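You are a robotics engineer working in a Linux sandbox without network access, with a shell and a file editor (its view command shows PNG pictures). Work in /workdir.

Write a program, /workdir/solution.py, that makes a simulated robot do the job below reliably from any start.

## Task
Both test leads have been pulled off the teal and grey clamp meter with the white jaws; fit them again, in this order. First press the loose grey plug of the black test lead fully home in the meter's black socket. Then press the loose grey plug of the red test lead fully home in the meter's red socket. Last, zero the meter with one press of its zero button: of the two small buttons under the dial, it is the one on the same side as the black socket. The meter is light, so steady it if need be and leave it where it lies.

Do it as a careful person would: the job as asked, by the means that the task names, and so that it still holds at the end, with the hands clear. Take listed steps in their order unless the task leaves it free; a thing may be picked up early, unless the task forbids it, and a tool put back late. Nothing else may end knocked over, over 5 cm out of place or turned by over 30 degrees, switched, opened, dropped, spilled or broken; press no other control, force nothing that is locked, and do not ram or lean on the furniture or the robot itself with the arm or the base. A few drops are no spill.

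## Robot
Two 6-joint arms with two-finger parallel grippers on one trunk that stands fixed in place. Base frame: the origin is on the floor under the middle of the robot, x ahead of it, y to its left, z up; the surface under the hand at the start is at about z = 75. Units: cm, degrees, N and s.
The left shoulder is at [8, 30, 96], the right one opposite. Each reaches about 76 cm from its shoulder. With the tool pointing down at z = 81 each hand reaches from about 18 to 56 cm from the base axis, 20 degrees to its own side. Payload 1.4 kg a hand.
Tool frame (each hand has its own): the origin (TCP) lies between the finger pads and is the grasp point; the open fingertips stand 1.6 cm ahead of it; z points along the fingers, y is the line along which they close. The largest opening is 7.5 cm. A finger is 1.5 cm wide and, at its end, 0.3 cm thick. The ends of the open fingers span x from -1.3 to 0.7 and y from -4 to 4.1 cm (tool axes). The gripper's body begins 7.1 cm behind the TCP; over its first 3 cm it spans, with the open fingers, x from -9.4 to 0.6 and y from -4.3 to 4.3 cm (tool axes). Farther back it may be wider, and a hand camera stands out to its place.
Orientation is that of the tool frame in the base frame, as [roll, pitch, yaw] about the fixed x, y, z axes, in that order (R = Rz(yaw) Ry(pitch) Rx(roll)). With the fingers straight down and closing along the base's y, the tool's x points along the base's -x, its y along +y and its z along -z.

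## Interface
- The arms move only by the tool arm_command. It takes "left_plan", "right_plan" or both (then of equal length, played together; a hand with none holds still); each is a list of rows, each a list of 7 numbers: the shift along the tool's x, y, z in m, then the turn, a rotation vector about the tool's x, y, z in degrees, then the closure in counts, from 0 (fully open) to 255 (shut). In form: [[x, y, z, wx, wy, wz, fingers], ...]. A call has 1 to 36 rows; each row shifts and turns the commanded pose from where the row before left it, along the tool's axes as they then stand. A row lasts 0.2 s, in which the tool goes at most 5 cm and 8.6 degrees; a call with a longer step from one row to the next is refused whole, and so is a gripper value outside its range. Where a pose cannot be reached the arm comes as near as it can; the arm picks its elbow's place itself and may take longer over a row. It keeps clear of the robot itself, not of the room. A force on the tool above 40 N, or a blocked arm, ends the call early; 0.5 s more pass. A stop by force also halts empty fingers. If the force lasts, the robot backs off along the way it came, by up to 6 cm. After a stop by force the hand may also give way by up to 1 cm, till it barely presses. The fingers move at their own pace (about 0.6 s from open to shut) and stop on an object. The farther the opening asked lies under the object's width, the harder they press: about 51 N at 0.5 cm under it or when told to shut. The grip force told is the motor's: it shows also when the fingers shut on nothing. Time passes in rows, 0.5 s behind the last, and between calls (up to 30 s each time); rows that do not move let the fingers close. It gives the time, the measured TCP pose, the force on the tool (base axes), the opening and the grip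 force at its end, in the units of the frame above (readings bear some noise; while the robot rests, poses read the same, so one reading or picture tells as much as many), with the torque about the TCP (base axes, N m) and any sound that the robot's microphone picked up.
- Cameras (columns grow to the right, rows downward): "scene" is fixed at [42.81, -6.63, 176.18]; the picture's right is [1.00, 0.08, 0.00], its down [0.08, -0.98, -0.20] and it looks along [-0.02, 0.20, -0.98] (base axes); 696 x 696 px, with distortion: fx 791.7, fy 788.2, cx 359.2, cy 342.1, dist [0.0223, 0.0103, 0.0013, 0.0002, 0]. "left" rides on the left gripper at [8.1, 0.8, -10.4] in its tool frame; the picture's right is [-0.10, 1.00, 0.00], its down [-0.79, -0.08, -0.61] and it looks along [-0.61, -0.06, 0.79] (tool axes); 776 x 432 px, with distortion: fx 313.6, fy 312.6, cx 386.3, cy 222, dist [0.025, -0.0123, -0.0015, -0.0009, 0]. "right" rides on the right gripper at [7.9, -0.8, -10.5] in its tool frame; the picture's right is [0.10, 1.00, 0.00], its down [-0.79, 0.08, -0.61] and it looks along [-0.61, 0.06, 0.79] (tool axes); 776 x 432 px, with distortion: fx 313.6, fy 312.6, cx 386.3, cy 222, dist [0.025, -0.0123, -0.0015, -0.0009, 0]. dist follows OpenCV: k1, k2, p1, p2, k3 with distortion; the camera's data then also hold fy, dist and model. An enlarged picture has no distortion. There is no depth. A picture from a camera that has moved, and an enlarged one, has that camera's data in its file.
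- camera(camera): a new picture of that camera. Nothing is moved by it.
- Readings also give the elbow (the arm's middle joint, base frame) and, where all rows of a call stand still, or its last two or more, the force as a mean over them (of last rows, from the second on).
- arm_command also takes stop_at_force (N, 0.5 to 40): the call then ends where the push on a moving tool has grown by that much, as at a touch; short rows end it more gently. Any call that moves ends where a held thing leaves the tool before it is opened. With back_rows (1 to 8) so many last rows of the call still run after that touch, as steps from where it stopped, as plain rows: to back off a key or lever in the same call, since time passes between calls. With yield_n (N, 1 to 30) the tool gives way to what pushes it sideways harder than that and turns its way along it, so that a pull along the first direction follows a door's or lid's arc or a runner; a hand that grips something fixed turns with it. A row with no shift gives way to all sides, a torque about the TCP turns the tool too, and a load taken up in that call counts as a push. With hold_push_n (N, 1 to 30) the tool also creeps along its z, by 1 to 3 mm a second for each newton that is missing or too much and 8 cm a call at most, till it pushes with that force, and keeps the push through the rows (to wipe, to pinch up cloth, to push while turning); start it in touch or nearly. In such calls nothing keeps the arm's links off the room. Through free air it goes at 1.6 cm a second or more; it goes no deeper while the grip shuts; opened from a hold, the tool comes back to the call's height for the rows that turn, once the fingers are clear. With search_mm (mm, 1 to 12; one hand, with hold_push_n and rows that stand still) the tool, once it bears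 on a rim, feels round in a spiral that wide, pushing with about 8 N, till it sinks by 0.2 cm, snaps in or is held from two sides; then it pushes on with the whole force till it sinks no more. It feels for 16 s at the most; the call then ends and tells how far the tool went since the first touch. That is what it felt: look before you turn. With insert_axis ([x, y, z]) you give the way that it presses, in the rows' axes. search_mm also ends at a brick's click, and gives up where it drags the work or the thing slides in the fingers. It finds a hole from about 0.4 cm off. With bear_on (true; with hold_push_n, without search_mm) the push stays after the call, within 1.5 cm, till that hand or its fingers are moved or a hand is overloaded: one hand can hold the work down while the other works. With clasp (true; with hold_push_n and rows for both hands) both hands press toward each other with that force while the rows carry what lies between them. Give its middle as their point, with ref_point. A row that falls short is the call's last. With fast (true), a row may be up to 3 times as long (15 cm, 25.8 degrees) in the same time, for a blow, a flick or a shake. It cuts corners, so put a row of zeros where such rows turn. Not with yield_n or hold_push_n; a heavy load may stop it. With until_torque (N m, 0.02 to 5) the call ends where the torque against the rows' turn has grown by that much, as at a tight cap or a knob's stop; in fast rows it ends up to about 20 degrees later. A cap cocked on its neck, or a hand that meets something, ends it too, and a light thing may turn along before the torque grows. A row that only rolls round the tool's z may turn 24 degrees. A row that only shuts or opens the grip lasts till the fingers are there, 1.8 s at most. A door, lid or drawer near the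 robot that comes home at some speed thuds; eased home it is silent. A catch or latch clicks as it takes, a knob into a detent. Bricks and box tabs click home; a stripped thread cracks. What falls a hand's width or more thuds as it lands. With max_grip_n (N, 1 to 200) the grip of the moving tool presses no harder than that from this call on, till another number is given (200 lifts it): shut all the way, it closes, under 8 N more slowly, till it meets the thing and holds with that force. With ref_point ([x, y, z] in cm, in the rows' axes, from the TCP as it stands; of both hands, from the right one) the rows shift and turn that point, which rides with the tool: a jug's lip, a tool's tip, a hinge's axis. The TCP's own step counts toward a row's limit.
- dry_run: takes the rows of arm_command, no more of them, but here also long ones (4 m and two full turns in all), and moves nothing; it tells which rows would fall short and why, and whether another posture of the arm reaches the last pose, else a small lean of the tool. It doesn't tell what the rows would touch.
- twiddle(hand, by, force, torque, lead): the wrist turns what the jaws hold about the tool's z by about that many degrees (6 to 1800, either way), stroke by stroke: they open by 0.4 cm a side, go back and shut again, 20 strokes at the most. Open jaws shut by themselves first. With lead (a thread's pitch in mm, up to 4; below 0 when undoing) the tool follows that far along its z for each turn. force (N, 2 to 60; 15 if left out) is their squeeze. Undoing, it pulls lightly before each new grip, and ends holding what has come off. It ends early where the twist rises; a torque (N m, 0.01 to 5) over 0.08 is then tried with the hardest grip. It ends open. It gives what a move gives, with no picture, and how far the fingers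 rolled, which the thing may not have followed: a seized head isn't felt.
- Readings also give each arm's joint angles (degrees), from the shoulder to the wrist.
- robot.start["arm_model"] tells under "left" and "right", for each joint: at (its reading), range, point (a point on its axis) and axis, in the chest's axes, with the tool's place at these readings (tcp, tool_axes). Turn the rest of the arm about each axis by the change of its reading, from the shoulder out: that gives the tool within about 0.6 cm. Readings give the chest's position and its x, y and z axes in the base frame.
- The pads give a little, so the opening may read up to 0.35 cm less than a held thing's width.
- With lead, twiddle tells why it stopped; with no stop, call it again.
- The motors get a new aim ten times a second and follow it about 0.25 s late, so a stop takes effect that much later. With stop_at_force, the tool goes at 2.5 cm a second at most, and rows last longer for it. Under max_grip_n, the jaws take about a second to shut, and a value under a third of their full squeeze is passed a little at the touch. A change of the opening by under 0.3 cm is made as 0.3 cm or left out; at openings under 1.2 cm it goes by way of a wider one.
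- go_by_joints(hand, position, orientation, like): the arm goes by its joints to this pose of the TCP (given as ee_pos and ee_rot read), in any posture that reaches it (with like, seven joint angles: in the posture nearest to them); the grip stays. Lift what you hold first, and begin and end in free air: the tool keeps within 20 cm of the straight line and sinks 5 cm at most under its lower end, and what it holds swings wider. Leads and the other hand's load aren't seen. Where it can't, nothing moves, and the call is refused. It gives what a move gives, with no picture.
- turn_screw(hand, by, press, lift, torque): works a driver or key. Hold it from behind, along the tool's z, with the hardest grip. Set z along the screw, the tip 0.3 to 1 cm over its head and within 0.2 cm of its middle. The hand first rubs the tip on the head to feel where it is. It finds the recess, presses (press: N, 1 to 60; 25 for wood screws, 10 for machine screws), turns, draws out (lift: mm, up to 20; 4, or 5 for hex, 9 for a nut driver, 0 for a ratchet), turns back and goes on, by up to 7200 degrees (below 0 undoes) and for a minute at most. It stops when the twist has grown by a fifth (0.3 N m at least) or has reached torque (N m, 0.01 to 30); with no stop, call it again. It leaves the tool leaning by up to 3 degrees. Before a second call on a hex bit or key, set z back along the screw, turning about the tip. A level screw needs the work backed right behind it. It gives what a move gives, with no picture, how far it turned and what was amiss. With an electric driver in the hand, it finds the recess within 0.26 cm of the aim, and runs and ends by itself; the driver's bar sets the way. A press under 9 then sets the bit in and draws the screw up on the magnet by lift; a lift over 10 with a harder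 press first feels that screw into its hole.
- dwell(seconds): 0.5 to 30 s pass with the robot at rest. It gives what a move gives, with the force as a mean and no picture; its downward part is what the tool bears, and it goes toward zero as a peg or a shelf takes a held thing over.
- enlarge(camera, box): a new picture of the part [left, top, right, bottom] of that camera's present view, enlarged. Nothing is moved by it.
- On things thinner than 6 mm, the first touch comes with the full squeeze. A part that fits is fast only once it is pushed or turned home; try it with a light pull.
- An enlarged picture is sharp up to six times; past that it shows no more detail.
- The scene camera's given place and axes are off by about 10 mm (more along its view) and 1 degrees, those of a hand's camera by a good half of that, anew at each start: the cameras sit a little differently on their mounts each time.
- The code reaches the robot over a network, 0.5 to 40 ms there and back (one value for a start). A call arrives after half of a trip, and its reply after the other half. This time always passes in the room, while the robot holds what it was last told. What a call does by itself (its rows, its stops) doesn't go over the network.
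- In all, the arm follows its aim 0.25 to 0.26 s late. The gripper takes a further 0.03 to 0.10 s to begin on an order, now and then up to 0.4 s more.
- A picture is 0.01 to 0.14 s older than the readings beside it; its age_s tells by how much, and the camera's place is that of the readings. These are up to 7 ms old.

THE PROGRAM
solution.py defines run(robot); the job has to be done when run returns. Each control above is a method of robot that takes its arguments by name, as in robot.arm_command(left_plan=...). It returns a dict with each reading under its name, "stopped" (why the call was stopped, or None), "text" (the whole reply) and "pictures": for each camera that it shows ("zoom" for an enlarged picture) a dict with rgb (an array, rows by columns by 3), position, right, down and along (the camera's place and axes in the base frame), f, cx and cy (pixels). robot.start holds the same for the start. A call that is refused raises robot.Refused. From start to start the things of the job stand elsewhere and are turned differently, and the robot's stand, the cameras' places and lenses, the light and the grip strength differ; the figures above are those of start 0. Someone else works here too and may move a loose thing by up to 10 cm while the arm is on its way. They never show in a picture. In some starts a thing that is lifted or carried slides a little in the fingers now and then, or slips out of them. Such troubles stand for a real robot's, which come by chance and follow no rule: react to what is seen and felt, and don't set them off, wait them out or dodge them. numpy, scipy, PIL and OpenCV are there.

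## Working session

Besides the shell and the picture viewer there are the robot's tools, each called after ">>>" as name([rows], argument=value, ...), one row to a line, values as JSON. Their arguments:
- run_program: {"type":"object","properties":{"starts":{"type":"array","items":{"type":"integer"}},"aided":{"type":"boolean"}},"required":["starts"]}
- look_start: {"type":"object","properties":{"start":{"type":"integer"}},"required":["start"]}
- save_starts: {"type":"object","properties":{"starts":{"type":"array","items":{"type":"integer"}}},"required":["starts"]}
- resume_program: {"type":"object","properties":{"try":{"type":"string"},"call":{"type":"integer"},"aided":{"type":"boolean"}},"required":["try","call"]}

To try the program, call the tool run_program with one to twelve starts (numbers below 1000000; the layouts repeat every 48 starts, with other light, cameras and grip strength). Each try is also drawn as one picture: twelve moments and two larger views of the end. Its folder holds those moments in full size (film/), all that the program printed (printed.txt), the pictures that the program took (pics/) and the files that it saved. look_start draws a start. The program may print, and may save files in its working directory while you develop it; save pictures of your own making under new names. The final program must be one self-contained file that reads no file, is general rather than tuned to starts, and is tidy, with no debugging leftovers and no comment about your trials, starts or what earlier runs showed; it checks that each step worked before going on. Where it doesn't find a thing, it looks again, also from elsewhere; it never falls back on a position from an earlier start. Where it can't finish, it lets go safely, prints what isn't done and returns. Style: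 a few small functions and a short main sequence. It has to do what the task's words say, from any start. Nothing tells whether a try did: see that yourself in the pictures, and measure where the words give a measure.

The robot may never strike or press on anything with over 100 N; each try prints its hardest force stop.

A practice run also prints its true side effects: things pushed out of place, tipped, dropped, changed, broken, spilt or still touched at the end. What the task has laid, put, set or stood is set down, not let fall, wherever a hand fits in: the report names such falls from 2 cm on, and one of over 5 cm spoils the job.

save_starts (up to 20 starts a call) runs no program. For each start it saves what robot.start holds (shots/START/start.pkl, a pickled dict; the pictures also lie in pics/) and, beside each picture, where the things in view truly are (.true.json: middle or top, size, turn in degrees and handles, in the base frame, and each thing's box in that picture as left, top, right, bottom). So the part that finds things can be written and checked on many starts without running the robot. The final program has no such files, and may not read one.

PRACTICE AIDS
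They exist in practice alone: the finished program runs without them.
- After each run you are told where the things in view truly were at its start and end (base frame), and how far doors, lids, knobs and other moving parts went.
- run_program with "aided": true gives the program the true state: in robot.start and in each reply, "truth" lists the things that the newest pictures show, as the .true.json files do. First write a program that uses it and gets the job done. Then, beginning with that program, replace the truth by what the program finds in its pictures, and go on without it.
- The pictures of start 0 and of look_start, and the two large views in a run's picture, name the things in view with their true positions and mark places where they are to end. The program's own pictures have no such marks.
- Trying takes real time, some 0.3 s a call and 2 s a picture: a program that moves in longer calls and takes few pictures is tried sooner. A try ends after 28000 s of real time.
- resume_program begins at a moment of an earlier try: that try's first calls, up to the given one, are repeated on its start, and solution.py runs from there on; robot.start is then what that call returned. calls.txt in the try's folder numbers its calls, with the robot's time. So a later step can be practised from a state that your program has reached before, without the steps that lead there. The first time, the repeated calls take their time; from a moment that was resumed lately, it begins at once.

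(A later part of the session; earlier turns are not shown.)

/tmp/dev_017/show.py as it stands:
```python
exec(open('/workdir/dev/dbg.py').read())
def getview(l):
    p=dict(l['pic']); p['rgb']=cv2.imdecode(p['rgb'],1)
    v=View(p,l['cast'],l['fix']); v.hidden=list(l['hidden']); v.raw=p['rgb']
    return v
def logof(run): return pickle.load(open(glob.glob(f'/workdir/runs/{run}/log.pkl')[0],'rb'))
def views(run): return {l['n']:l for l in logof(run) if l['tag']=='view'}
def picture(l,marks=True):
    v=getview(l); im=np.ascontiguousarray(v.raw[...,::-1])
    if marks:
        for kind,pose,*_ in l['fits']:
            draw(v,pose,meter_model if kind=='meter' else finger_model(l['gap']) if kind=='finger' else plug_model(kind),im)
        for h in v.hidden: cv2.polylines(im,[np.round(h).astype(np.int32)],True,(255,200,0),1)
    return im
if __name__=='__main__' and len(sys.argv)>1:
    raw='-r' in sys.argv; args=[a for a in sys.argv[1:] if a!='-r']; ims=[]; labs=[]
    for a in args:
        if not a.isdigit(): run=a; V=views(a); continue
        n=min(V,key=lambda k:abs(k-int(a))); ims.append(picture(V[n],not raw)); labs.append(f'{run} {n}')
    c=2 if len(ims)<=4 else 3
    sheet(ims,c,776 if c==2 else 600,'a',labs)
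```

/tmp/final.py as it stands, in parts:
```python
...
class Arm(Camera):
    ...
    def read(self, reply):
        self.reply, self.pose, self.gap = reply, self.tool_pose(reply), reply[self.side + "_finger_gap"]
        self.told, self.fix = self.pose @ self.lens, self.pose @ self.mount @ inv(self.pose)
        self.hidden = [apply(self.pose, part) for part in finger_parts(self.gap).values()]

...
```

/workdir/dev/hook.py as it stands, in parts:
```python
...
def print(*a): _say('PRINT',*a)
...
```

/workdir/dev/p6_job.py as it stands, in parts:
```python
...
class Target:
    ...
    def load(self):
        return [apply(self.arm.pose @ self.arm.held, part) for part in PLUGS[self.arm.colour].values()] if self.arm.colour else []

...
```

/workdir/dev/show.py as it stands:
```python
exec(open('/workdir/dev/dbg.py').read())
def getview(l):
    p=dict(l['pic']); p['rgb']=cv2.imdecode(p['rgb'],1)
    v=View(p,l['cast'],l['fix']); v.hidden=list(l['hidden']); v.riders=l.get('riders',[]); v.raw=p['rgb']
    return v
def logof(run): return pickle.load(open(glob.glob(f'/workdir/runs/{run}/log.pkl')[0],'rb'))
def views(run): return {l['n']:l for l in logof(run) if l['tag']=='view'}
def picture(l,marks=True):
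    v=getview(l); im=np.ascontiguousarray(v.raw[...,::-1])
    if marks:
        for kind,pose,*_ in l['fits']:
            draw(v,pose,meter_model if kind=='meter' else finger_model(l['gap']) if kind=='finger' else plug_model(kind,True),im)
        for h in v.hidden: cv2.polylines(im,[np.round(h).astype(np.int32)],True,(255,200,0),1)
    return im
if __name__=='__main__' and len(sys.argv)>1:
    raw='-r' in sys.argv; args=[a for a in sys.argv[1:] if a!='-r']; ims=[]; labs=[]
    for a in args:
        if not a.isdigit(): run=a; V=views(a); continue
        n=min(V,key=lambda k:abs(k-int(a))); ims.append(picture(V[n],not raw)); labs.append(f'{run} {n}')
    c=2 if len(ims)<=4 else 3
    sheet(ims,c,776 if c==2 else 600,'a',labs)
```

View /workdir/viz/a.png

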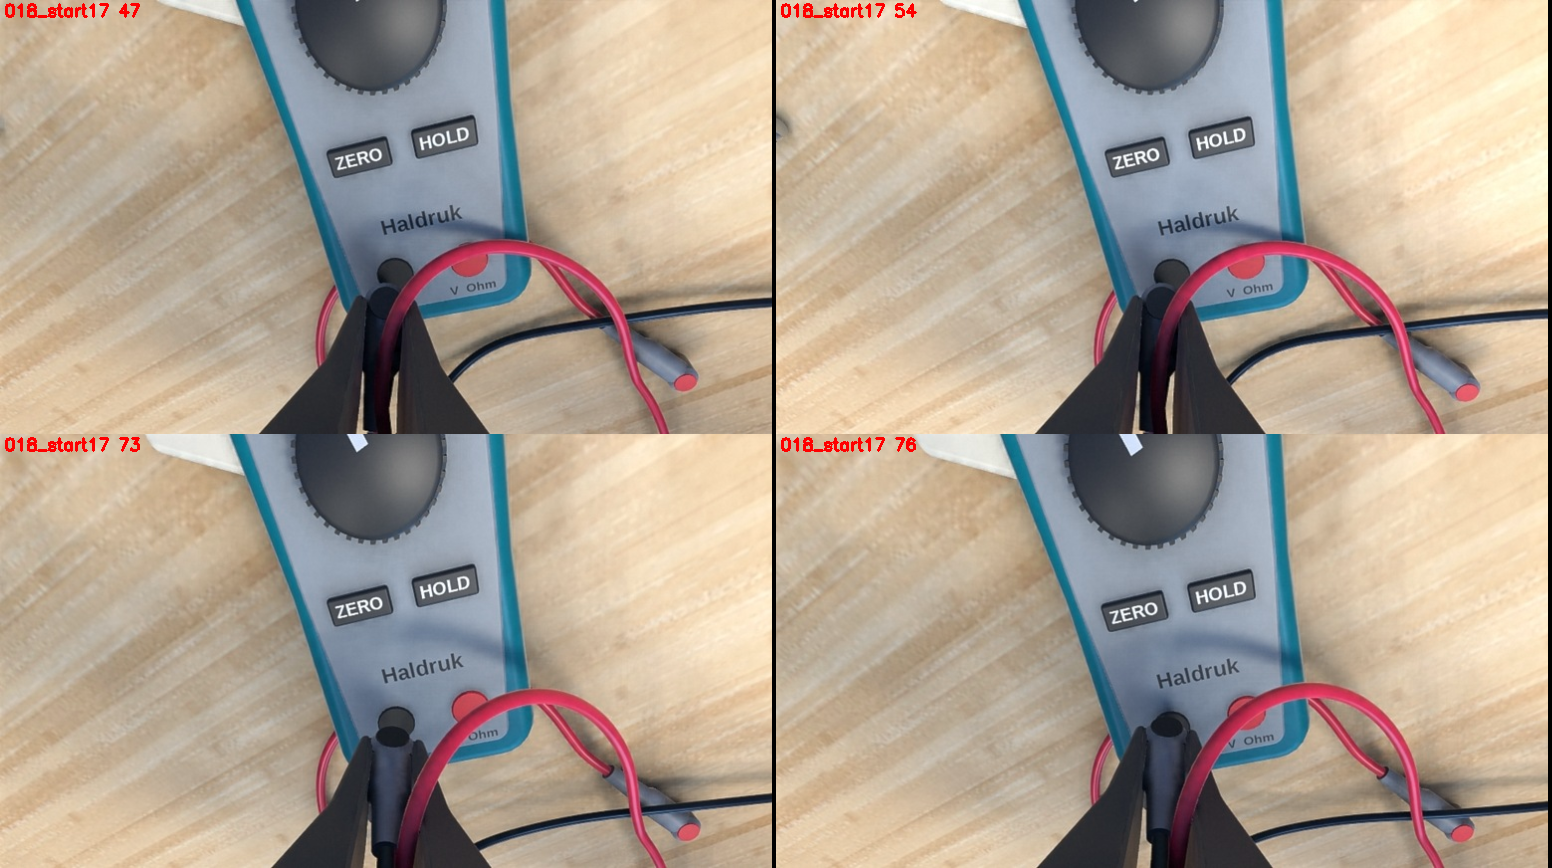

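```bash
cd /workdir; awk '$1>=23 && $1<=47' runs/018_start17/log.txt | grep -E 'fit right black|move|TAKEN' | cut -c1-140 | sed 's/  */ /g'; python3 dev/show.py 018_start17 28 33 35 40
```

```text
 24 37.8 move r 14 [30.45 -6.36 83.54] h6 t-3 r1 lag [-0.01 0.2 -0.2 ] F [-3.6 -2.2 0.6] gap 2.63 lee23
 25 37.8 fit right black [28.55 -8.06 75.37] z[ 0.11 -0.01 0.99] h3 0.83 147 moved [-1.1 -2.05 0.35] 4
 26 43.6 move r 8 [29.5 -7.8 80.16] h3 t-6 r2 lag [-0.22 -0.11 -0.39] F [ 0. -1. 1.9] gap 2.63 lee14
 27 43.6 fit right black [28.66 -8.09 75.46] z[ 0.11 -0.01 0.99] h3 0.85 146 moved [ 0.12 -0.03 0.09] 0
 28 44.7 move r 2 [29.45 -8.03 79.97] h4 t-6 r1 lag [-0.24 -0.19 -0.34] F [ 0.4 -0.8 1.7] gap 2.63 lee14
 29 44.7 fit right black [28.66 -8.16 75.46] z[ 0.11 -0.01 0.99] h3 0.88 151 moved [ 0. -0.07 0. ] 0
 30 47.2 move r 9 [29.05 -8.29 77.86] h4 t-6 r1 lag [-0.18 -0.1 -0.43] F [-0.2 -0.3 2. ] gap 2.63 lee8
 31 48.5 move r 3 [28.31 -8.5 78.94] h4 t-8 r1 lag [ 0.56 0.11 -1.51] F [ -1.7 -12.4 17.5] gap 1.0 lee8
 31 48.5 TAKEN 1.0
 32 49.7 move r 3 [29.55 -8.36 80.11] h3 t-8 r0 lag [0.51 0.04 0.52] F [-1.5 1.2 -2.5] gap 0.97 lee18
 33 49.7 fit right black [29.17 -8.41 77.72] z[0.15 0.02 0.99] h3 0.27 21 moved [ 0.05 -0.05 0. ] 1
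 33 49.7 fit right black [28.75 -8.56 78.64] z[0.15 0.01 0.99] h8 0.26 21 moved [-0.42 -0.15 0.91] 4
 34 54.0 move r 4 [31.31 -8.13 84.36] h3 t-8 r0 lag [ 0.42 -0.09 0.75] F [ 0.1 0.2 -2.3] gap 0.97 lee21
 35 54.0 fit right black [30.89 -8.19 82.02] z[0.13 0.01 0.99] h4 0.28 23 moved [ 0.02 -0.05 0.05] 1
 35 54.0 fit right black [30.55 -8.26 82.87] z[0.09 0. 1. ] h7 0.28 21 moved [-0.34 -0.07 0.85] 4
 36 63.2 move r 25 [49.22 -5.8 85.13] h138 t2 r1 lag [ 0.18 0.04 -0.05] F [-9.5 -6.6 -1.8] gap 0.97 lee9
 37 63.2 fit right meter [49.41 -7.09 78.5 ] z[ 0.06 -0.02 1. ] h-21 1.00 330 moved [ 0.48 -0.43 0.06] 3
 38 63.2 fit right black [49.21 -5.67 82.8 ] z[ 0.04 -0.01 1. ] h138 0.23 21 moved [0. 0.17 0.1 ] 0
 38 63.2 fit right black [49.42 -5.84 83.25] z[ 0.05 -0.01 1. ] h139 0.32 25 moved [ 0.21 -0.17 0.45] 2
 39 69.9 move r 7 [50.26 -6.16 83.47] h142 t4 r0 lag [-0.12 0.02 -0.6 ] F [ 0.5 -0.1 1.8] gap 0.97 lee4
 40 69.9 fit right black [50.18 -6.04 81.15] z[ 0.04 -0.04 1. ] h140 0.28 21 moved [-0.04 0.1 0.11] 2
 40 69.9 fit right black [50.66 -6.42 82.11] z[ 0.11 -0.03 0.99] h144 0.33 24 moved [ 0.48 -0.37 0.96] 6
 41 69.9 fit right meter [49.36 -6.81 78.55] z[ 0.06 -0.01 1. ] h-21 0.92 319 moved [-0.05 0.28 0.04] 1
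 42 73.7 move r 3 [49.85 -5.87 82.87] h141 t4 r1 lag [-0.09 -0. -0.51] F [ 0.6 -0.2 1.5] gap 0.97 lee5
 43 73.7 fit right black [49.81 -5.8 80.54] z[ 0.04 -0.03 1. ] h139 0.26 20 moved [0.02 0.07 0.1 ] 2
 43 73.7 fit right black [50.24 -6.13 81.38] z[ 0.09 -0. 1. ] h143 0.33 23 moved [ 0.43 -0.33 0.84] 5
 44 73.7 fit right meter [49.4 -6.82 78.56] z[ 0.06 -0.01 1. ] h-21 0.92 313 moved [ 0.04 -0.01 0.01] 0
 45 76.8 move r 4 [49.95 -5.78 82.12] h141 t3 r1 lag [-0.19 -0.11 -0.81] F [0.2 0.3 2. ] gap 0.97 lee5
 46 76.8 fit right black [49.94 -5.69 79.79] z[ 0.04 -0.02 1. ] h140 0.23 19 moved [0.03 0.08 0.1 ] 2
 46 76.8 fit right black [49.89 -6.01 78.71] z[0.08 0.06 1. ] h140 0.36 37 moved [-0.05 -0.32 -1.08] 5
 47 76.8 fit right meter [49.39 -6.82 78.55] z[ 0.06 -0.01 1. ] h-21 0.88 289 moved [-0.01 0.01 -0.01] 0
```

View /workdir/viz/a.png

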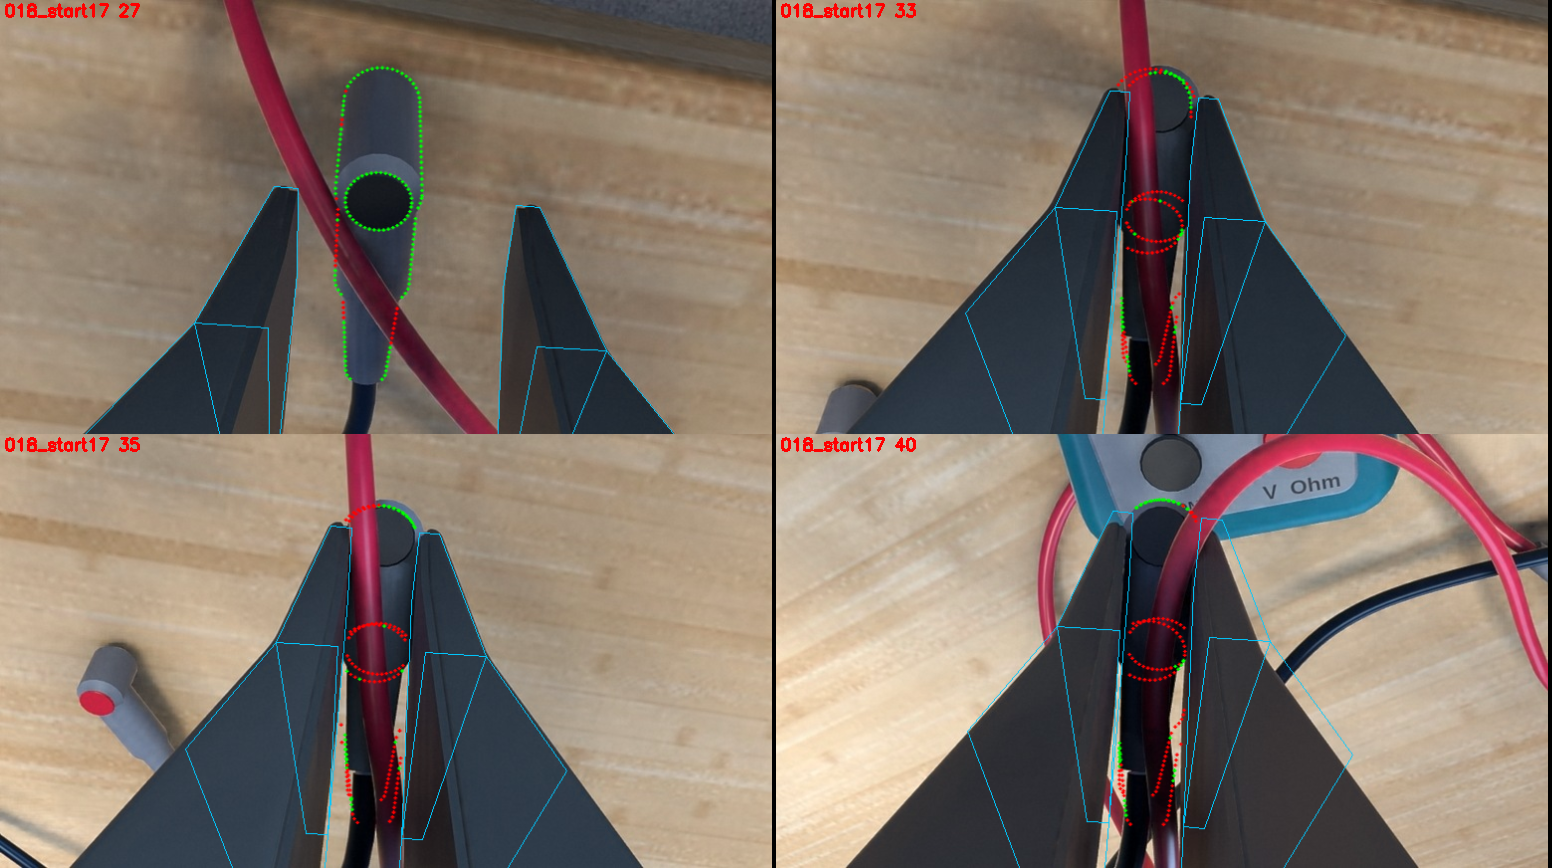

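```bash
cd /workdir; awk '$1>=67 && $1<=104' runs/018_start15/log.txt | grep -E 'meter|move [lr]|[A-Z]{4}' | cut -c1-120 | sed 's/  */ /g'; python3 dev/show.py 018_start15 -r 67 104 113 184
```

```text
 67 82.8 PLUG red [46.02 3.17 75.06] z[-0.13 0.13 0.98] h-28 anchor [-1.9 3.34] free 11 ease 140 lacks 6 spots 132
 68 115.4 move l 16 [45.13 4.28 83.05] h-29 t10 r-3 lag [ 0.06 -0.25 -0.24] F [-7.9 4.8 -0.2] gap 2.59 lee20
 69 115.4 GRASP left lay down [45.63 2.3 75.67] z[-0. 0.02 1. ] h-30 cost 45.0 flip 0 h-30 t11 r-1 right 0
 70 125.4 move l 8 [45.69 1.94 80.38] h-30 t11 r-0 lag [-0.03 0.19 -0.74] F [-1. 0.8 0.8] gap 2.59 lee22
 72 126.7 move l 3 [45.66 2.15 79.64] h-30 t11 r-0 lag [ 0.06 0.43 -0.72] F [ 0.2 -1.9 2. ] gap 2.59 lee24
 74 127.9 move l 2 [45.86 2.5 79.53] h-30 t11 r-1 lag [-0.03 0.38 -0.66] F [-0.1 -0.5 1.7] gap 2.59 lee23
 76 130.6 move l 9 [45.57 2.58 77.16] h-30 t11 r-1 lag [ 0.09 0.3 -0.63] F [-0.3 -0.3 2. ] gap 2.59 lee25
 77 131.9 move l 3 [45.54 2.51 77.18] h-30 t11 r-1 lag [ 0.12 0.37 -0.65] F [ 1.3 -0.9 1.3] gap 0.98 lee25
 77 131.9 TAKEN 0.98
 78 133.0 move l 3 [46.47 2.01 80.01] h-30 t10 r-1 lag [ 0.23 0.27 -0.28] F [-6.8 3.3 0.8] gap 0.98 lee19
 79 133.0 BEGIN draw_lead
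 80 133.0 REHEARSE True every row is in reach
 81 139.0 move l 12 [46.19 2.02 77.41] h-37 t29 r-38 lag [0.35 0.18 0.36] F [ 5.7 -3.1 -2.3] gap 0.98 lee41
 82 143.2 move r 18 [60.58 -6.35 84.61] h-1 t38 r-6 lag [ 0.4 0.36 -0.02] F [-6.9 -4.6 -1. ] gap 7.49 lee16
 83 143.2 fit right meter [61.85 -6.32 78.32] z[0.02 0.12 0.99] h-0 0.88 273 moved [0.13 0.33 0.1 ] 2
 84 148.8 move r 8 [61.19 -5.87 81.1 ] h-0 t39 r-7 lag [ 0.53 0.22 -0.18] F [-4.6 -2.6 1. ] gap 7.49 lee16
 85 148.8 fit right meter [62.06 -6.14 78.27] z[0.02 0.12 0.99] h-0 0.69 158 moved [ 0.21 0.18 -0.05] 0
 86 148.8 fit right meter [62.03 -6.15 78.27] z[0.02 0.12 0.99] h-0 0.71 183 moved [ 0.19 0.17 -0.05] 0
 87 155.0 move r 13 [61.27 -6.05 77.95] h-1 t39 r-7 lag [ 0.47 0.04 -0.48] F [1.3 1. 1.9] gap 7.49 lee17
 88 156.1 move r 3 [61.12 -6.26 77.41] h-1 t39 r-8 lag [ 0.65 0.13 -0.22] F [0.8 0.1 1. ] gap 7.49 lee18
 89 157.4 move r 3 [61.14 -6.27 77.39] h-1 t39 r-8 lag [ 0.63 0.14 -0.2 ] F [-1.6 -1.1 2.2] gap 6.0 lee18
 90 161.3 move l 17 [39.54 5.8 83.16] h-38 t36 r-34 lag [-2.84 0.09 -0.64] F [ 8.2 -1.9 -2.8] gap 0.96 lee21
 91 162.3 move l 2 [39.53 5.34 82. ] h-37 t33 r-35 lag [-1.13 -0.09 -0.3 ] F [-1.2 1.3 0.6] gap 0.96 lee27
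 92 163.6 move r 3 [60.68 -5.59 77.32] h-1 t39 r-8 lag [ 1.09 -0.54 -0.13] F [-3.5 0.6 2.3] gap 7.49 lee18
 93 165.1 move r 5 [60.41 -5.7 79.93] h-0 t37 r-9 lag [1.46 0.15 2.23] F [-7.9 -5. -2.4] gap 7.49 lee14
 94 169.2 move r 18 [ 25.54 -45.53 94.83] h-35 t14 r-2 lag [-0.54 0.53 -0.83] F [ 4.2 -1.1 1.4] gap 7.49 lee15
 94 169.2 DONE draw_lead
 94 169.2 PRINT Starting this step again: the plug has to be put down and taken anew.
 94 169.2 BEGIN lay_down
 95 172.6 move l 12 [41.85 -4.1 82.83] h-67 t16 r-0 lag [ 0.15 0.1 -0.25] F [-1.4 1.9 -0.1] gap 0.96 lee23
 96 174.7 move l 8 [42.1 -4.16 79.2 ] h-67 t15 r0 lag [ 0.05 0.31 -0.87] F [-0.7 0.9 1.3] gap 0.96 lee25
 97 175.8 move l 3 [42.08 -4.13 78.47] h-67 t15 r0 lag [ 0.07 0.28 -0.75] F [-0.2 -0.2 1.7] gap 0.98 lee25
 98 176.9 move l 3 [42.1 -4.21 77.87] h-68 t15 r0 lag [ 0.06 0.36 -0.75] F [-1.3 1.4 0.9] gap 0.98 lee26
 99 178.1 move l 3 [42.08 -4.18 77.49] h-68 t15 r0 lag [ 0.08 0.33 -0.98] F [-1.7 1.6 3. ] gap 0.98 lee26
100 179.2 move l 3 [42.09 -4.19 77.44] h-68 t15 r0 lag [ 0.07 0.33 -1.54] F [-1.4 1. 5.4] gap 0.98 lee26
100 179.2 DONE lay_down
101 180.3 move l 3 [42.03 -4.32 77.02] h-68 t15 r0 lag [ 0.13 0.46 -1.12] F [-7.4 6.8 4.7] gap 1.78 lee26
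102 181.8 move l 5 [41.61 -3.82 79.94] h-68 t13 r-0 lag [ 0.55 -0.04 0.96] F [-0.6 0.9 -2.7] gap 1.78 lee24
103 185.9 move l 18 [25.05 44.85 94.02] h34 t14 r0 lag [-0.05 0.15 -0.02] F [2.8 0.1 1.2] gap 1.78 lee15
104 185.9 fit scene meter [ 61.95 -11.29 77.07] z[-0.02 -0.01 1. ] h21 0.86 413 moved [ 0.11 -4.88 -1.03] 24
104 185.9 SURVEY [ 61.6 -10.95 78.1 ] z[-0.02 -0.01 1. ] h21 ['black'] False
```

View /workdir/viz/a.png

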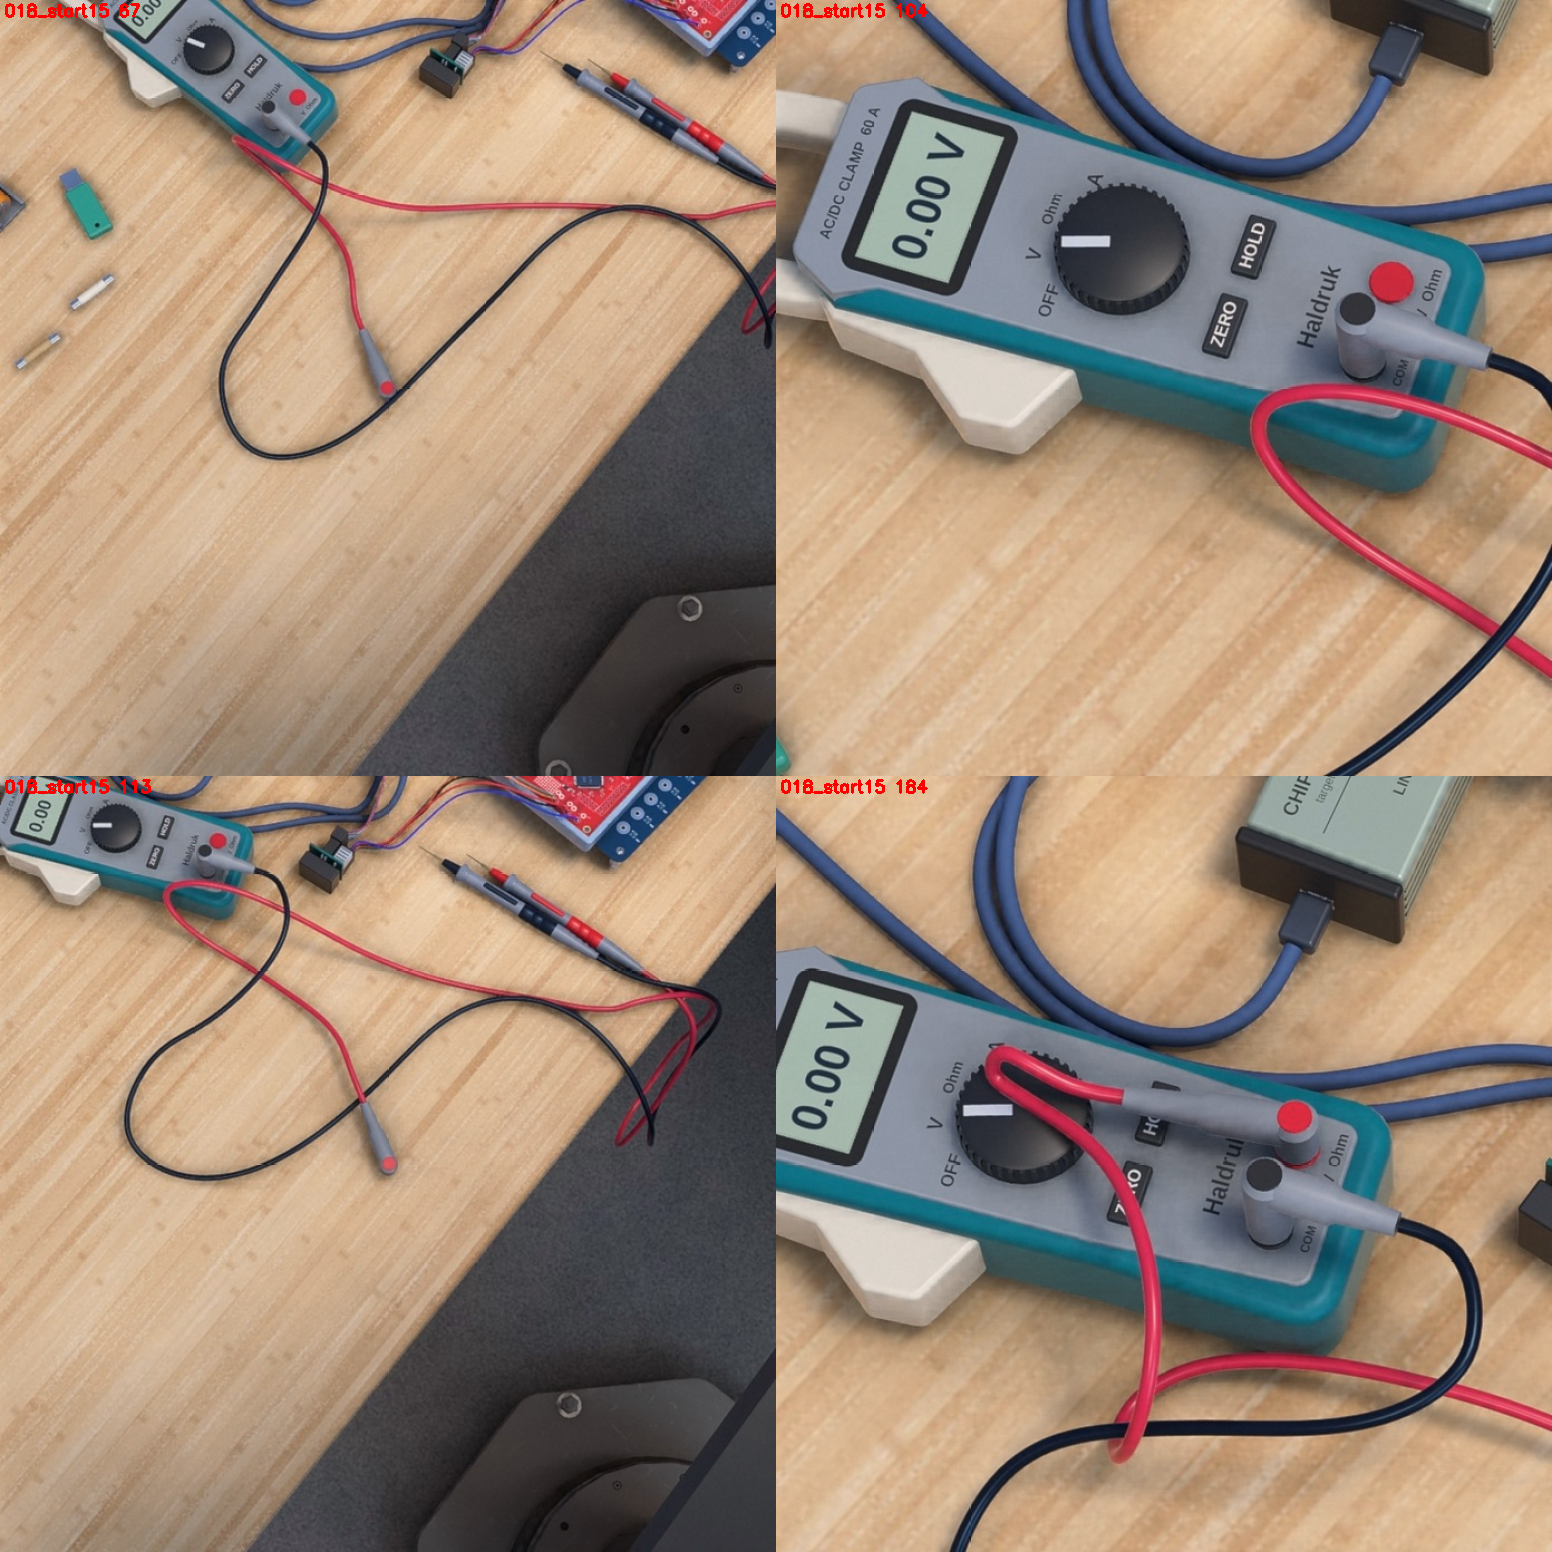

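```bash
cd /workdir; awk '$1>=252 && $1<=265' runs/018_start10/log.txt | cut -c1-120 | sed 's/  */ /g';  awk '$1>=232 && $1<=246' runs/018_start11/log.txt | cut -c1-120 | sed 's/  */ /g'; awk '$1>=285 && $1<=321' runs/018_start10/log.txt | grep -v 'fit' | cut -c1-120 | sed 's/  */ /g'; python3 dev/show.py 018_start10 254 265 018_start11 243 246
```

```text
252 440.2 fit scene meter [60.85 3.14 80.36] z[0.02 0. 1. ] h-174 0.66 284 moved [-1.58 0.02 2.68] 2
252 440.2 SURVEY [62.05 3.29 78.1 ] z[0.02 0. 1. ] h-174 ['black', 'red'] False
252 440.2 BEGIN zero_meter
253 446.6 move r 20 [59.19 3.64 86.82] h16 t44 r1 lag [ 0.06 -0.23 -0.46] F [-2.2 -2.8 1.3] gap 0.0 lee16
254 446.6 fit right meter [67.57 12.54 78.76] z[-0.11 0.21 0.97] h171 0.14 53 moved [4.57 7.58 0.13] 21
255 454.2 move r 4 [59.27 3.66 92.86] h16 t44 r1 lag [-0.02 -0.25 -0.5 ] F [-10.7 -7.1 -2.4] gap 0.0 lee7
260 454.2 fit right meter [63.13 12.07 80.74] z[-0.02 -0.15 0.99] h17 0.10 31 moved [-0.44 0.23 -0.34] 11
261 454.2 fit right meter [67.76 13.62 77.54] z[-0.28 0.25 0.93] h113 0.10 31 moved [-2.59 -1.34 2.43] 27
262 454.2 fit right meter [69.64 15.7 75.79] z[-0.19 0.08 0.98] h-3 0.13 47 moved [ 2.83 2.33 -3.8 ] 12
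263 454.2 fit right meter [64.35 12.82 79.59] z[-0.08 -0.05 1. ] h8 0.13 39 moved [-5.26 -1.95 1.49] 10
264 454.2 fit right meter [72.83 14.74 75.18] z[-0.06 0.72 0.69] h-103 0.20 46 moved [-1.37 -1.43 0.06] 47
265 454.2 fit right meter [69.02 0.08 77.42] z[0.3 0.29 0.91] h95 0.05 15 moved [-2.46 -0.86 2.05] 30
265 454.2 PRINT Starting this step again: the meter is not where it was.
232 343.9 fit scene meter [57.62 -5.75 77.42] z[-0. 0.09 1. ] h3 0.80 380 moved [ 0.59 1.98 -0.74] 2
232 343.9 SURVEY [57.38 -5.63 78.1 ] z[-0. 0.09 1. ] h3 ['black', 'red'] False
232 343.9 BEGIN zero_meter
233 349.6 move r 18 [60.19 -7.02 85.43] h73 t44 r-2 lag [-0.28 0.69 0.13] F [-12.4 -3.4 0.6] gap 0.0 lee17
234 349.6 fit right meter [56.92 -7.61 78.18] z[0.04 0.09 1. ] h4 0.65 213 moved [0.21 0.04 0.16] 3
234 349.6 settle [ 0.09 0.56 -2.35] 2.5
235 353.9 move r 7 [60.75 -6.16 83.81] h75 t46 r-0 lag [-0.68 0.41 -0.59] F [-0.3 -0.6 1.3] gap 0.0 lee15
236 353.9 fit right meter [56.99 -7.58 78.23] z[0.04 0.08 1. ] h3 0.56 146 moved [0.07 0.03 0.05] 0
237 353.9 fit right meter [56.99 -7.58 78.23] z[0.04 0.09 1. ] h3 0.61 209 moved [0.07 0.02 0.05] 0
237 353.9 nudge [-0.36 -0.35 -0.68]
238 358.4 move r 3 [60.42 -6.43 82.73] h74 t45 r0 lag [-0.68 0.37 -0.2 ] F [1.2 0. 0.5] gap 0.0 lee15
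239 358.4 fit right meter [57.02 -7.59 78.23] z[0.03 0.09 1. ] h3 0.50 124 moved [ 0.03 -0.01 -0. ] 0
240 358.4 fit right meter [57.03 -7.59 78.23] z[0.03 0.09 1. ] h3 0.60 194 moved [ 0.04 -0.01 0. ] 0
240 358.4 nudge [-0.06 -0.3 -2.17]
241 364.6 move r 6 [60.66 -6.42 81.43] h74 t45 r-1 lag [-1.03 0.07 -1.08] F [2.6 0.8 3.6] gap 0.0 lee17
242 364.6 fit right meter [57.08 -7.6 78.12] z[0.03 0.09 1. ] h3 0.51 120 moved [ 0.05 -0. -0.12] 0
243 364.6 fit right meter [57.09 -7.58 78.12] z[0.03 0.09 1. ] h3 0.52 156 moved [ 0.06 0.01 -0.12] 0
243 364.6 nudge [-0.27 -0.31 -0.98]
244 370.0 move r 4 [60.96 -6.3 81.02] h74 t46 r-2 lag [-1.6 -0.34 -1.66] F [5.9 1.3 3.3] gap 0.0 lee19
245 370.0 fit right meter [57.09 -7.65 78.14] z[0.03 0.09 1. ] h3 0.47 111 moved [ 0. -0.07 0.03] 0
246 370.0 fit right meter [57.1 -7.63 78.12] z[0.03 0.09 1. ] h3 0.49 147 moved [ 0.02 -0.05 0.01] 0
246 370.0 PRINT Starting this step again: the meter is not where it was.
285 551.3 SURVEY [62.05 3.3 78.1 ] z[0.02 0. 1. ] h-174 ['black', 'red'] False
285 551.3 BEGIN zero_meter
286 558.0 move r 20 [58.98 3.53 86.65] h6 t48 r1 lag [ 0.13 -0.06 -0.34] F [-3.4 -2.9 1.7] gap 0.0 lee20
288 565.9 move r 10 [57.72 2.5 86.89] h66 t40 r-3 lag [ 0.21 -0.49 -0.47] F [2.9 2.5 0.6] gap 0.0 lee11
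290 565.9 settle [ 1.04 -0.7 -3.17] 1.1
291 572.0 move r 8 [59.02 1.65 83.94] h66 t41 r-3 lag [-0.07 -0.4 -0.68] F [ 0.6 -0.1 1.3] gap 0.0 lee13
293 572.0 settle [-0.67 0.48 -0.33] 0.9
294 578.1 move r 8 [58.13 1.93 83.06] h66 t39 r-3 lag [ 0.16 -0.18 -0.13] F [-0.8 -0.2 0.7] gap 0.0 lee14
296 578.1 nudge [ 0.35 0.2 -1.98]
297 582.5 move r 6 [58.28 2.13 82.01] h66 t39 r-3 lag [ 0.35 -0.19 -1.08] F [-2. -2.3 2.3] gap 0.0 lee14
299 582.5 nudge [ 0.19 0.05 -0.98]
300 586.3 move r 4 [58.62 2.43 82. ] h66 t40 r-3 lag [ 0.2 -0.44 -2.06] F [-1.9 -1.8 5.4] gap 0.0 lee14
302 586.3 nudge [ 0.13 -0. -1. ]
303 592.4 move r 4 [59.2 2.87 81.92] h66 t42 r-4 lag [-0.25 -0.87 -2.98] F [-2.3 -2.4 6.3] gap 0.0 lee14
305 592.4 nudge [ 0.07 0. -0.98]
306 598.0 move r 3 [59.73 3.25 81.85] h66 t43 r-5 lag [-0.71 -1.25 -3.9 ] F [-6. -3.7 7.2] gap 0.0 lee14
308 598.0 nudge [ 0.04 -0.05 -0.96]
309 604.1 move r 3 [60.1 3.51 81.82] h66 t44 r-5 lag [-1.04 -1.55 -4.83] F [-3.6 -1.2 8.9] gap 0.0 lee14
311 604.1 nudge [ 0.01 -0.01 -0.99]
312 608.0 move r 3 [60.52 3.84 81.73] h66 t45 r-6 lag [-1.45 -1.89 -5.74] F [-8.1 -5.3 9.4] gap 0.0 lee14
314 608.0 nudge [-0.01 0.01 -0.95]
315 614.4 move r 3 [61.04 4.15 81.58] h66 t46 r-7 lag [-1.98 -2.19 -6.55] F [-4.3 -2.9 11.3] gap 0.0 lee15
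317 614.4 settle [-0.14 0.08 0.06] 8.5
318 618.4 text right hand out of reach, approached as far as the arm can: row 4 (row 4: the arm is stretched; short by
318 618.4 PRINT Starting this step again: the right arm has stopped, as a pose is out of reach.
319 619.3 text right hand out of reach, approached as far as the arm can: row 2 (row 2: the arm is stretched; short by
319 619.3 PRINT While letting go, the right arm has stopped, as a pose is out of reach.
320 624.0 move r 21 [ 24.45 -44.86 97.27] h-35 t14 r-5 lag [ 0.55 -0.14 -3.27] F [ 4.6 -2.4 2. ] gap 0.0 lee15
321 624.0 SURVEY [64.57 4.91 78.1 ] z[0.02 0. 1. ] h-173 ['black', 'red'] False
321 624.0 BEGIN zero_meter
```

View /workdir/viz/a.png

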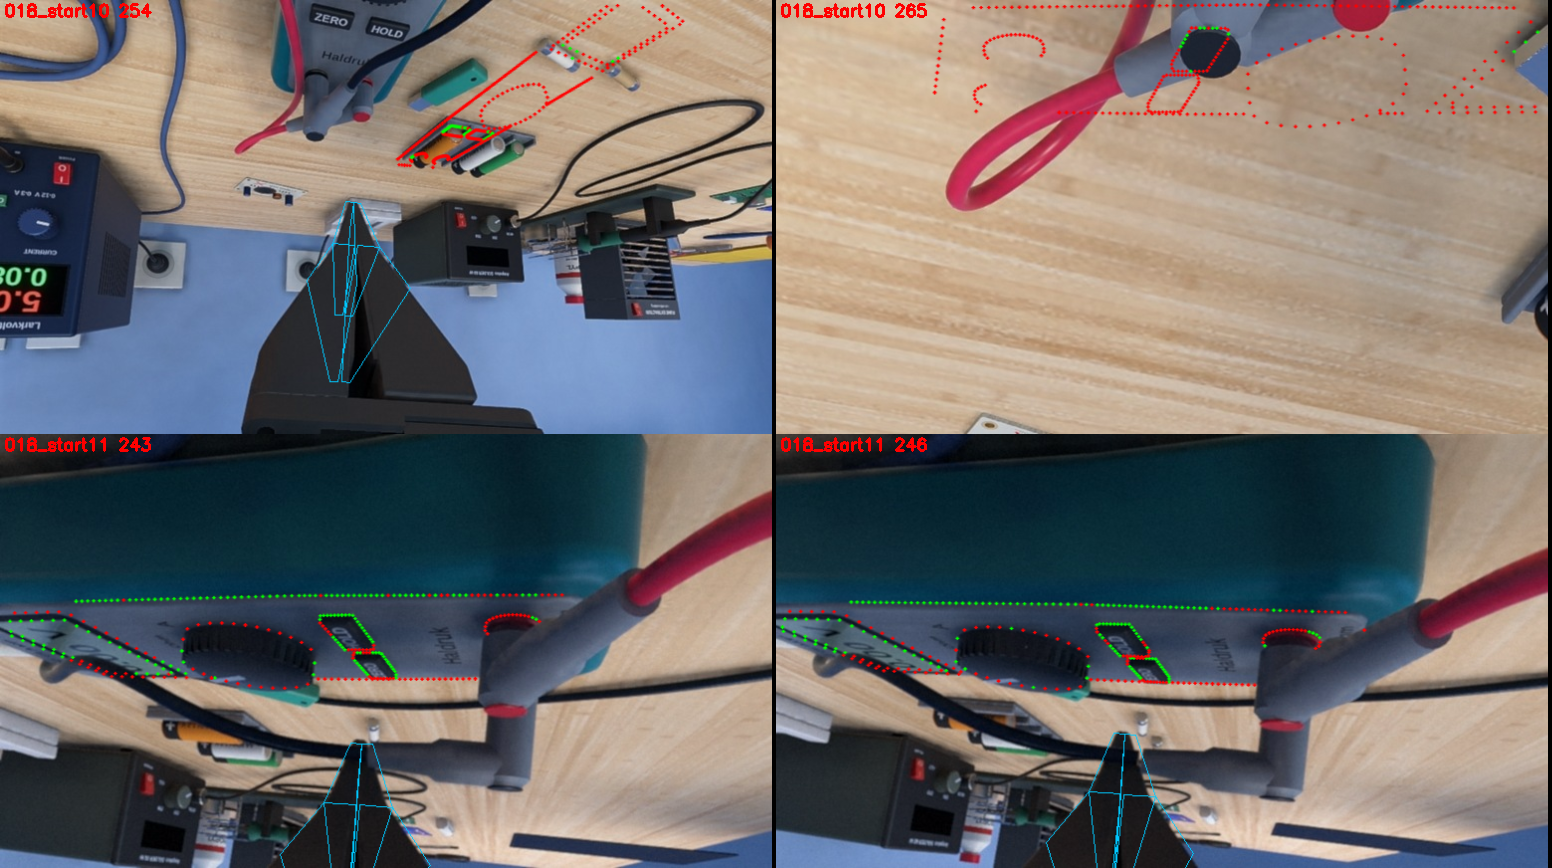

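```bash
cd /workdir; python3 dev/show.py 018_start10 -r 298 307 343 345; python3 - <<'EOF'
from PIL import Image
exec(open('/workdir/dev/show.py').read().split("if __name__")[0])
V=views('018_start10'); a=Image.open('/workdir/viz/a.png'); s=Image.fromarray(getview(V[285]).raw).resize((560,560))
o=Image.new('RGB',(1100+560,620)); o.paste(a.resize((1100,615)),(0,0)); o.paste(s,(1100,0)); o.save('/workdir/viz/a.png')
EOF
```

```text
(no output)
```

View /workdir/viz/a.png

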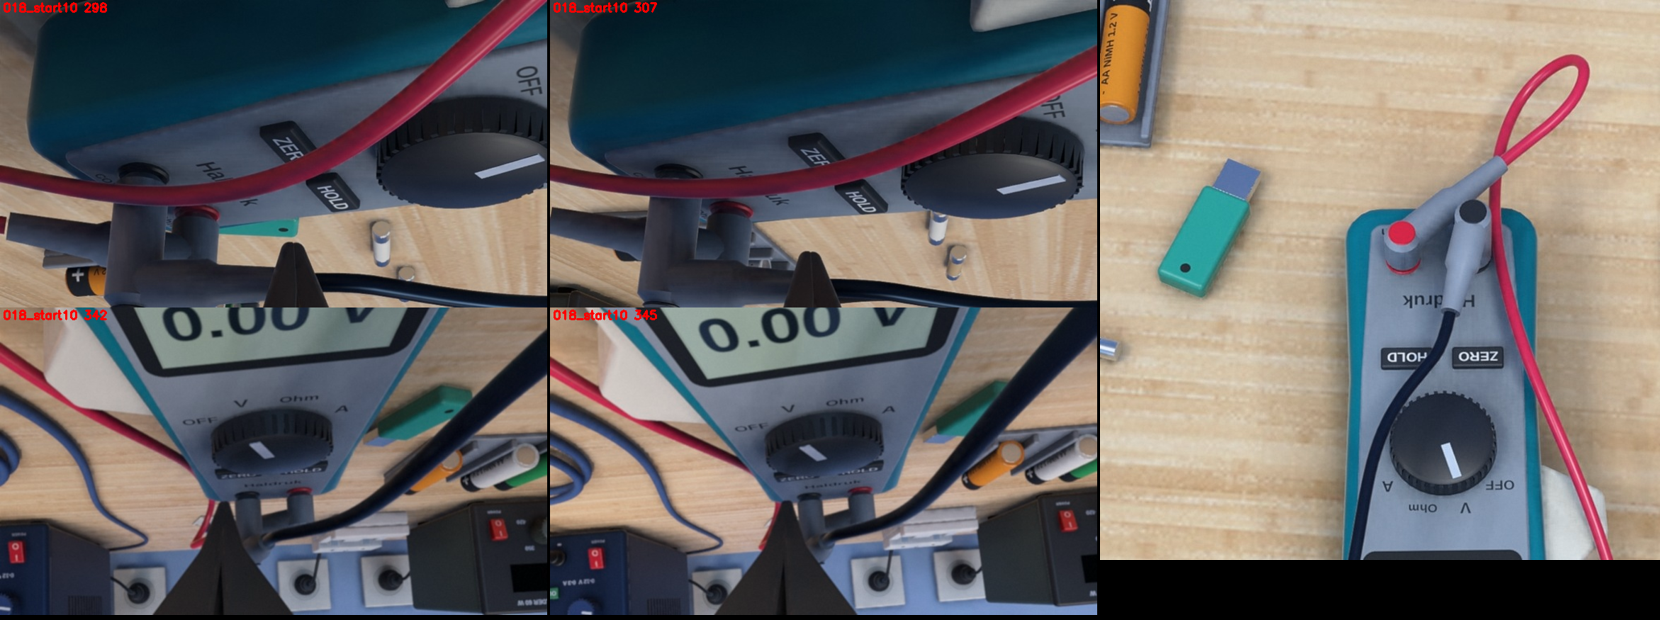

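```bash
cd /workdir; ls runs/018_start10/film; python3 - <<'EOF'
import json,numpy as np
for n,p in ((10,(52.7,-12)),(11,(57,-20))):
    d=json.load(open(f'shots/{n}/pics/000_scene.true.json')); t=d if isinstance(d,list) else d['things']
    print(n)
    for x in t:
        if 'size' in x and np.hypot(x['centre'][0]-p[0],x['centre'][1]-p[1])<22: print('  ',x['name'],x['centre'],x['size'],x.get('yaw'),x.get('foot_top_z'))
EOF
python3 - <<'EOF'
from PIL import Image
import glob
f=sorted(glob.glob('/workdir/runs/018_start10/film/*'))
ims=[Image.open(x) for x in f[-3:-1]]; print(ims[0].size)
o=Image.new('RGB',(ims[0].width*2,ims[0].height)); [o.paste(i,(k*i.width,0)) for k,i in enumerate(ims)]; o.thumbnail((1500,800)); o.save('/workdir/viz/a.png')
EOF
```

```text
00_0s.png
01_26s.png
02_65s.png
03_95s.png
04_135s.png
05_173s.png
06_223s.png
07_285s.png
08_357s.png
09_447s.png
10_558s.png
11_678s.png
10
   clamp meter [54.5, 1.4, 76.5] [6.0, 24.1, 3.1] 90.0 [75.0, 78.1]
   red meter plug [38.3, 4.4, 75.6] [4.3, 2.8, 1.6] 109.0 [74.3, 76.8]
   circuit board [43.6, -26.6, 78.6] [9.4, 8.0, 1.0] 177.0 [78.1, 79.2]
   probe station [42.8, -30.5, 76.4] [13.9, 14.7, 2.8] 176.0 [75.0, 77.8]
   board holder [43.6, -26.6, 77.9] [10.4, 9.0, 1.4] 177.0 [77.2, 78.6]
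11
   clamp meter [67.3, -7.1, 76.8] [6.0, 24.1, 3.1] -86.0 [75.0, 78.7]
   circuit board [48.6, -31.6, 78.6] [9.4, 8.0, 1.0] 177.0 [78.1, 79.2]
   board holder [48.6, -31.6, 77.9] [10.4, 9.0, 1.4] 177.0 [77.2, 78.6]
   probe station [47.8, -35.5, 76.4] [13.9, 14.7, 2.8] 176.0 [75.0, 77.8]
   red test probe [43.1, -23.0, 75.6] [1.3, 1.3, 13.8] -87.0 [74.8, 76.3]
   black test probe [46.0, -21.7, 75.6] [1.3, 1.3, 13.8] -85.0 [74.8, 76.3]
(640, 400)
```

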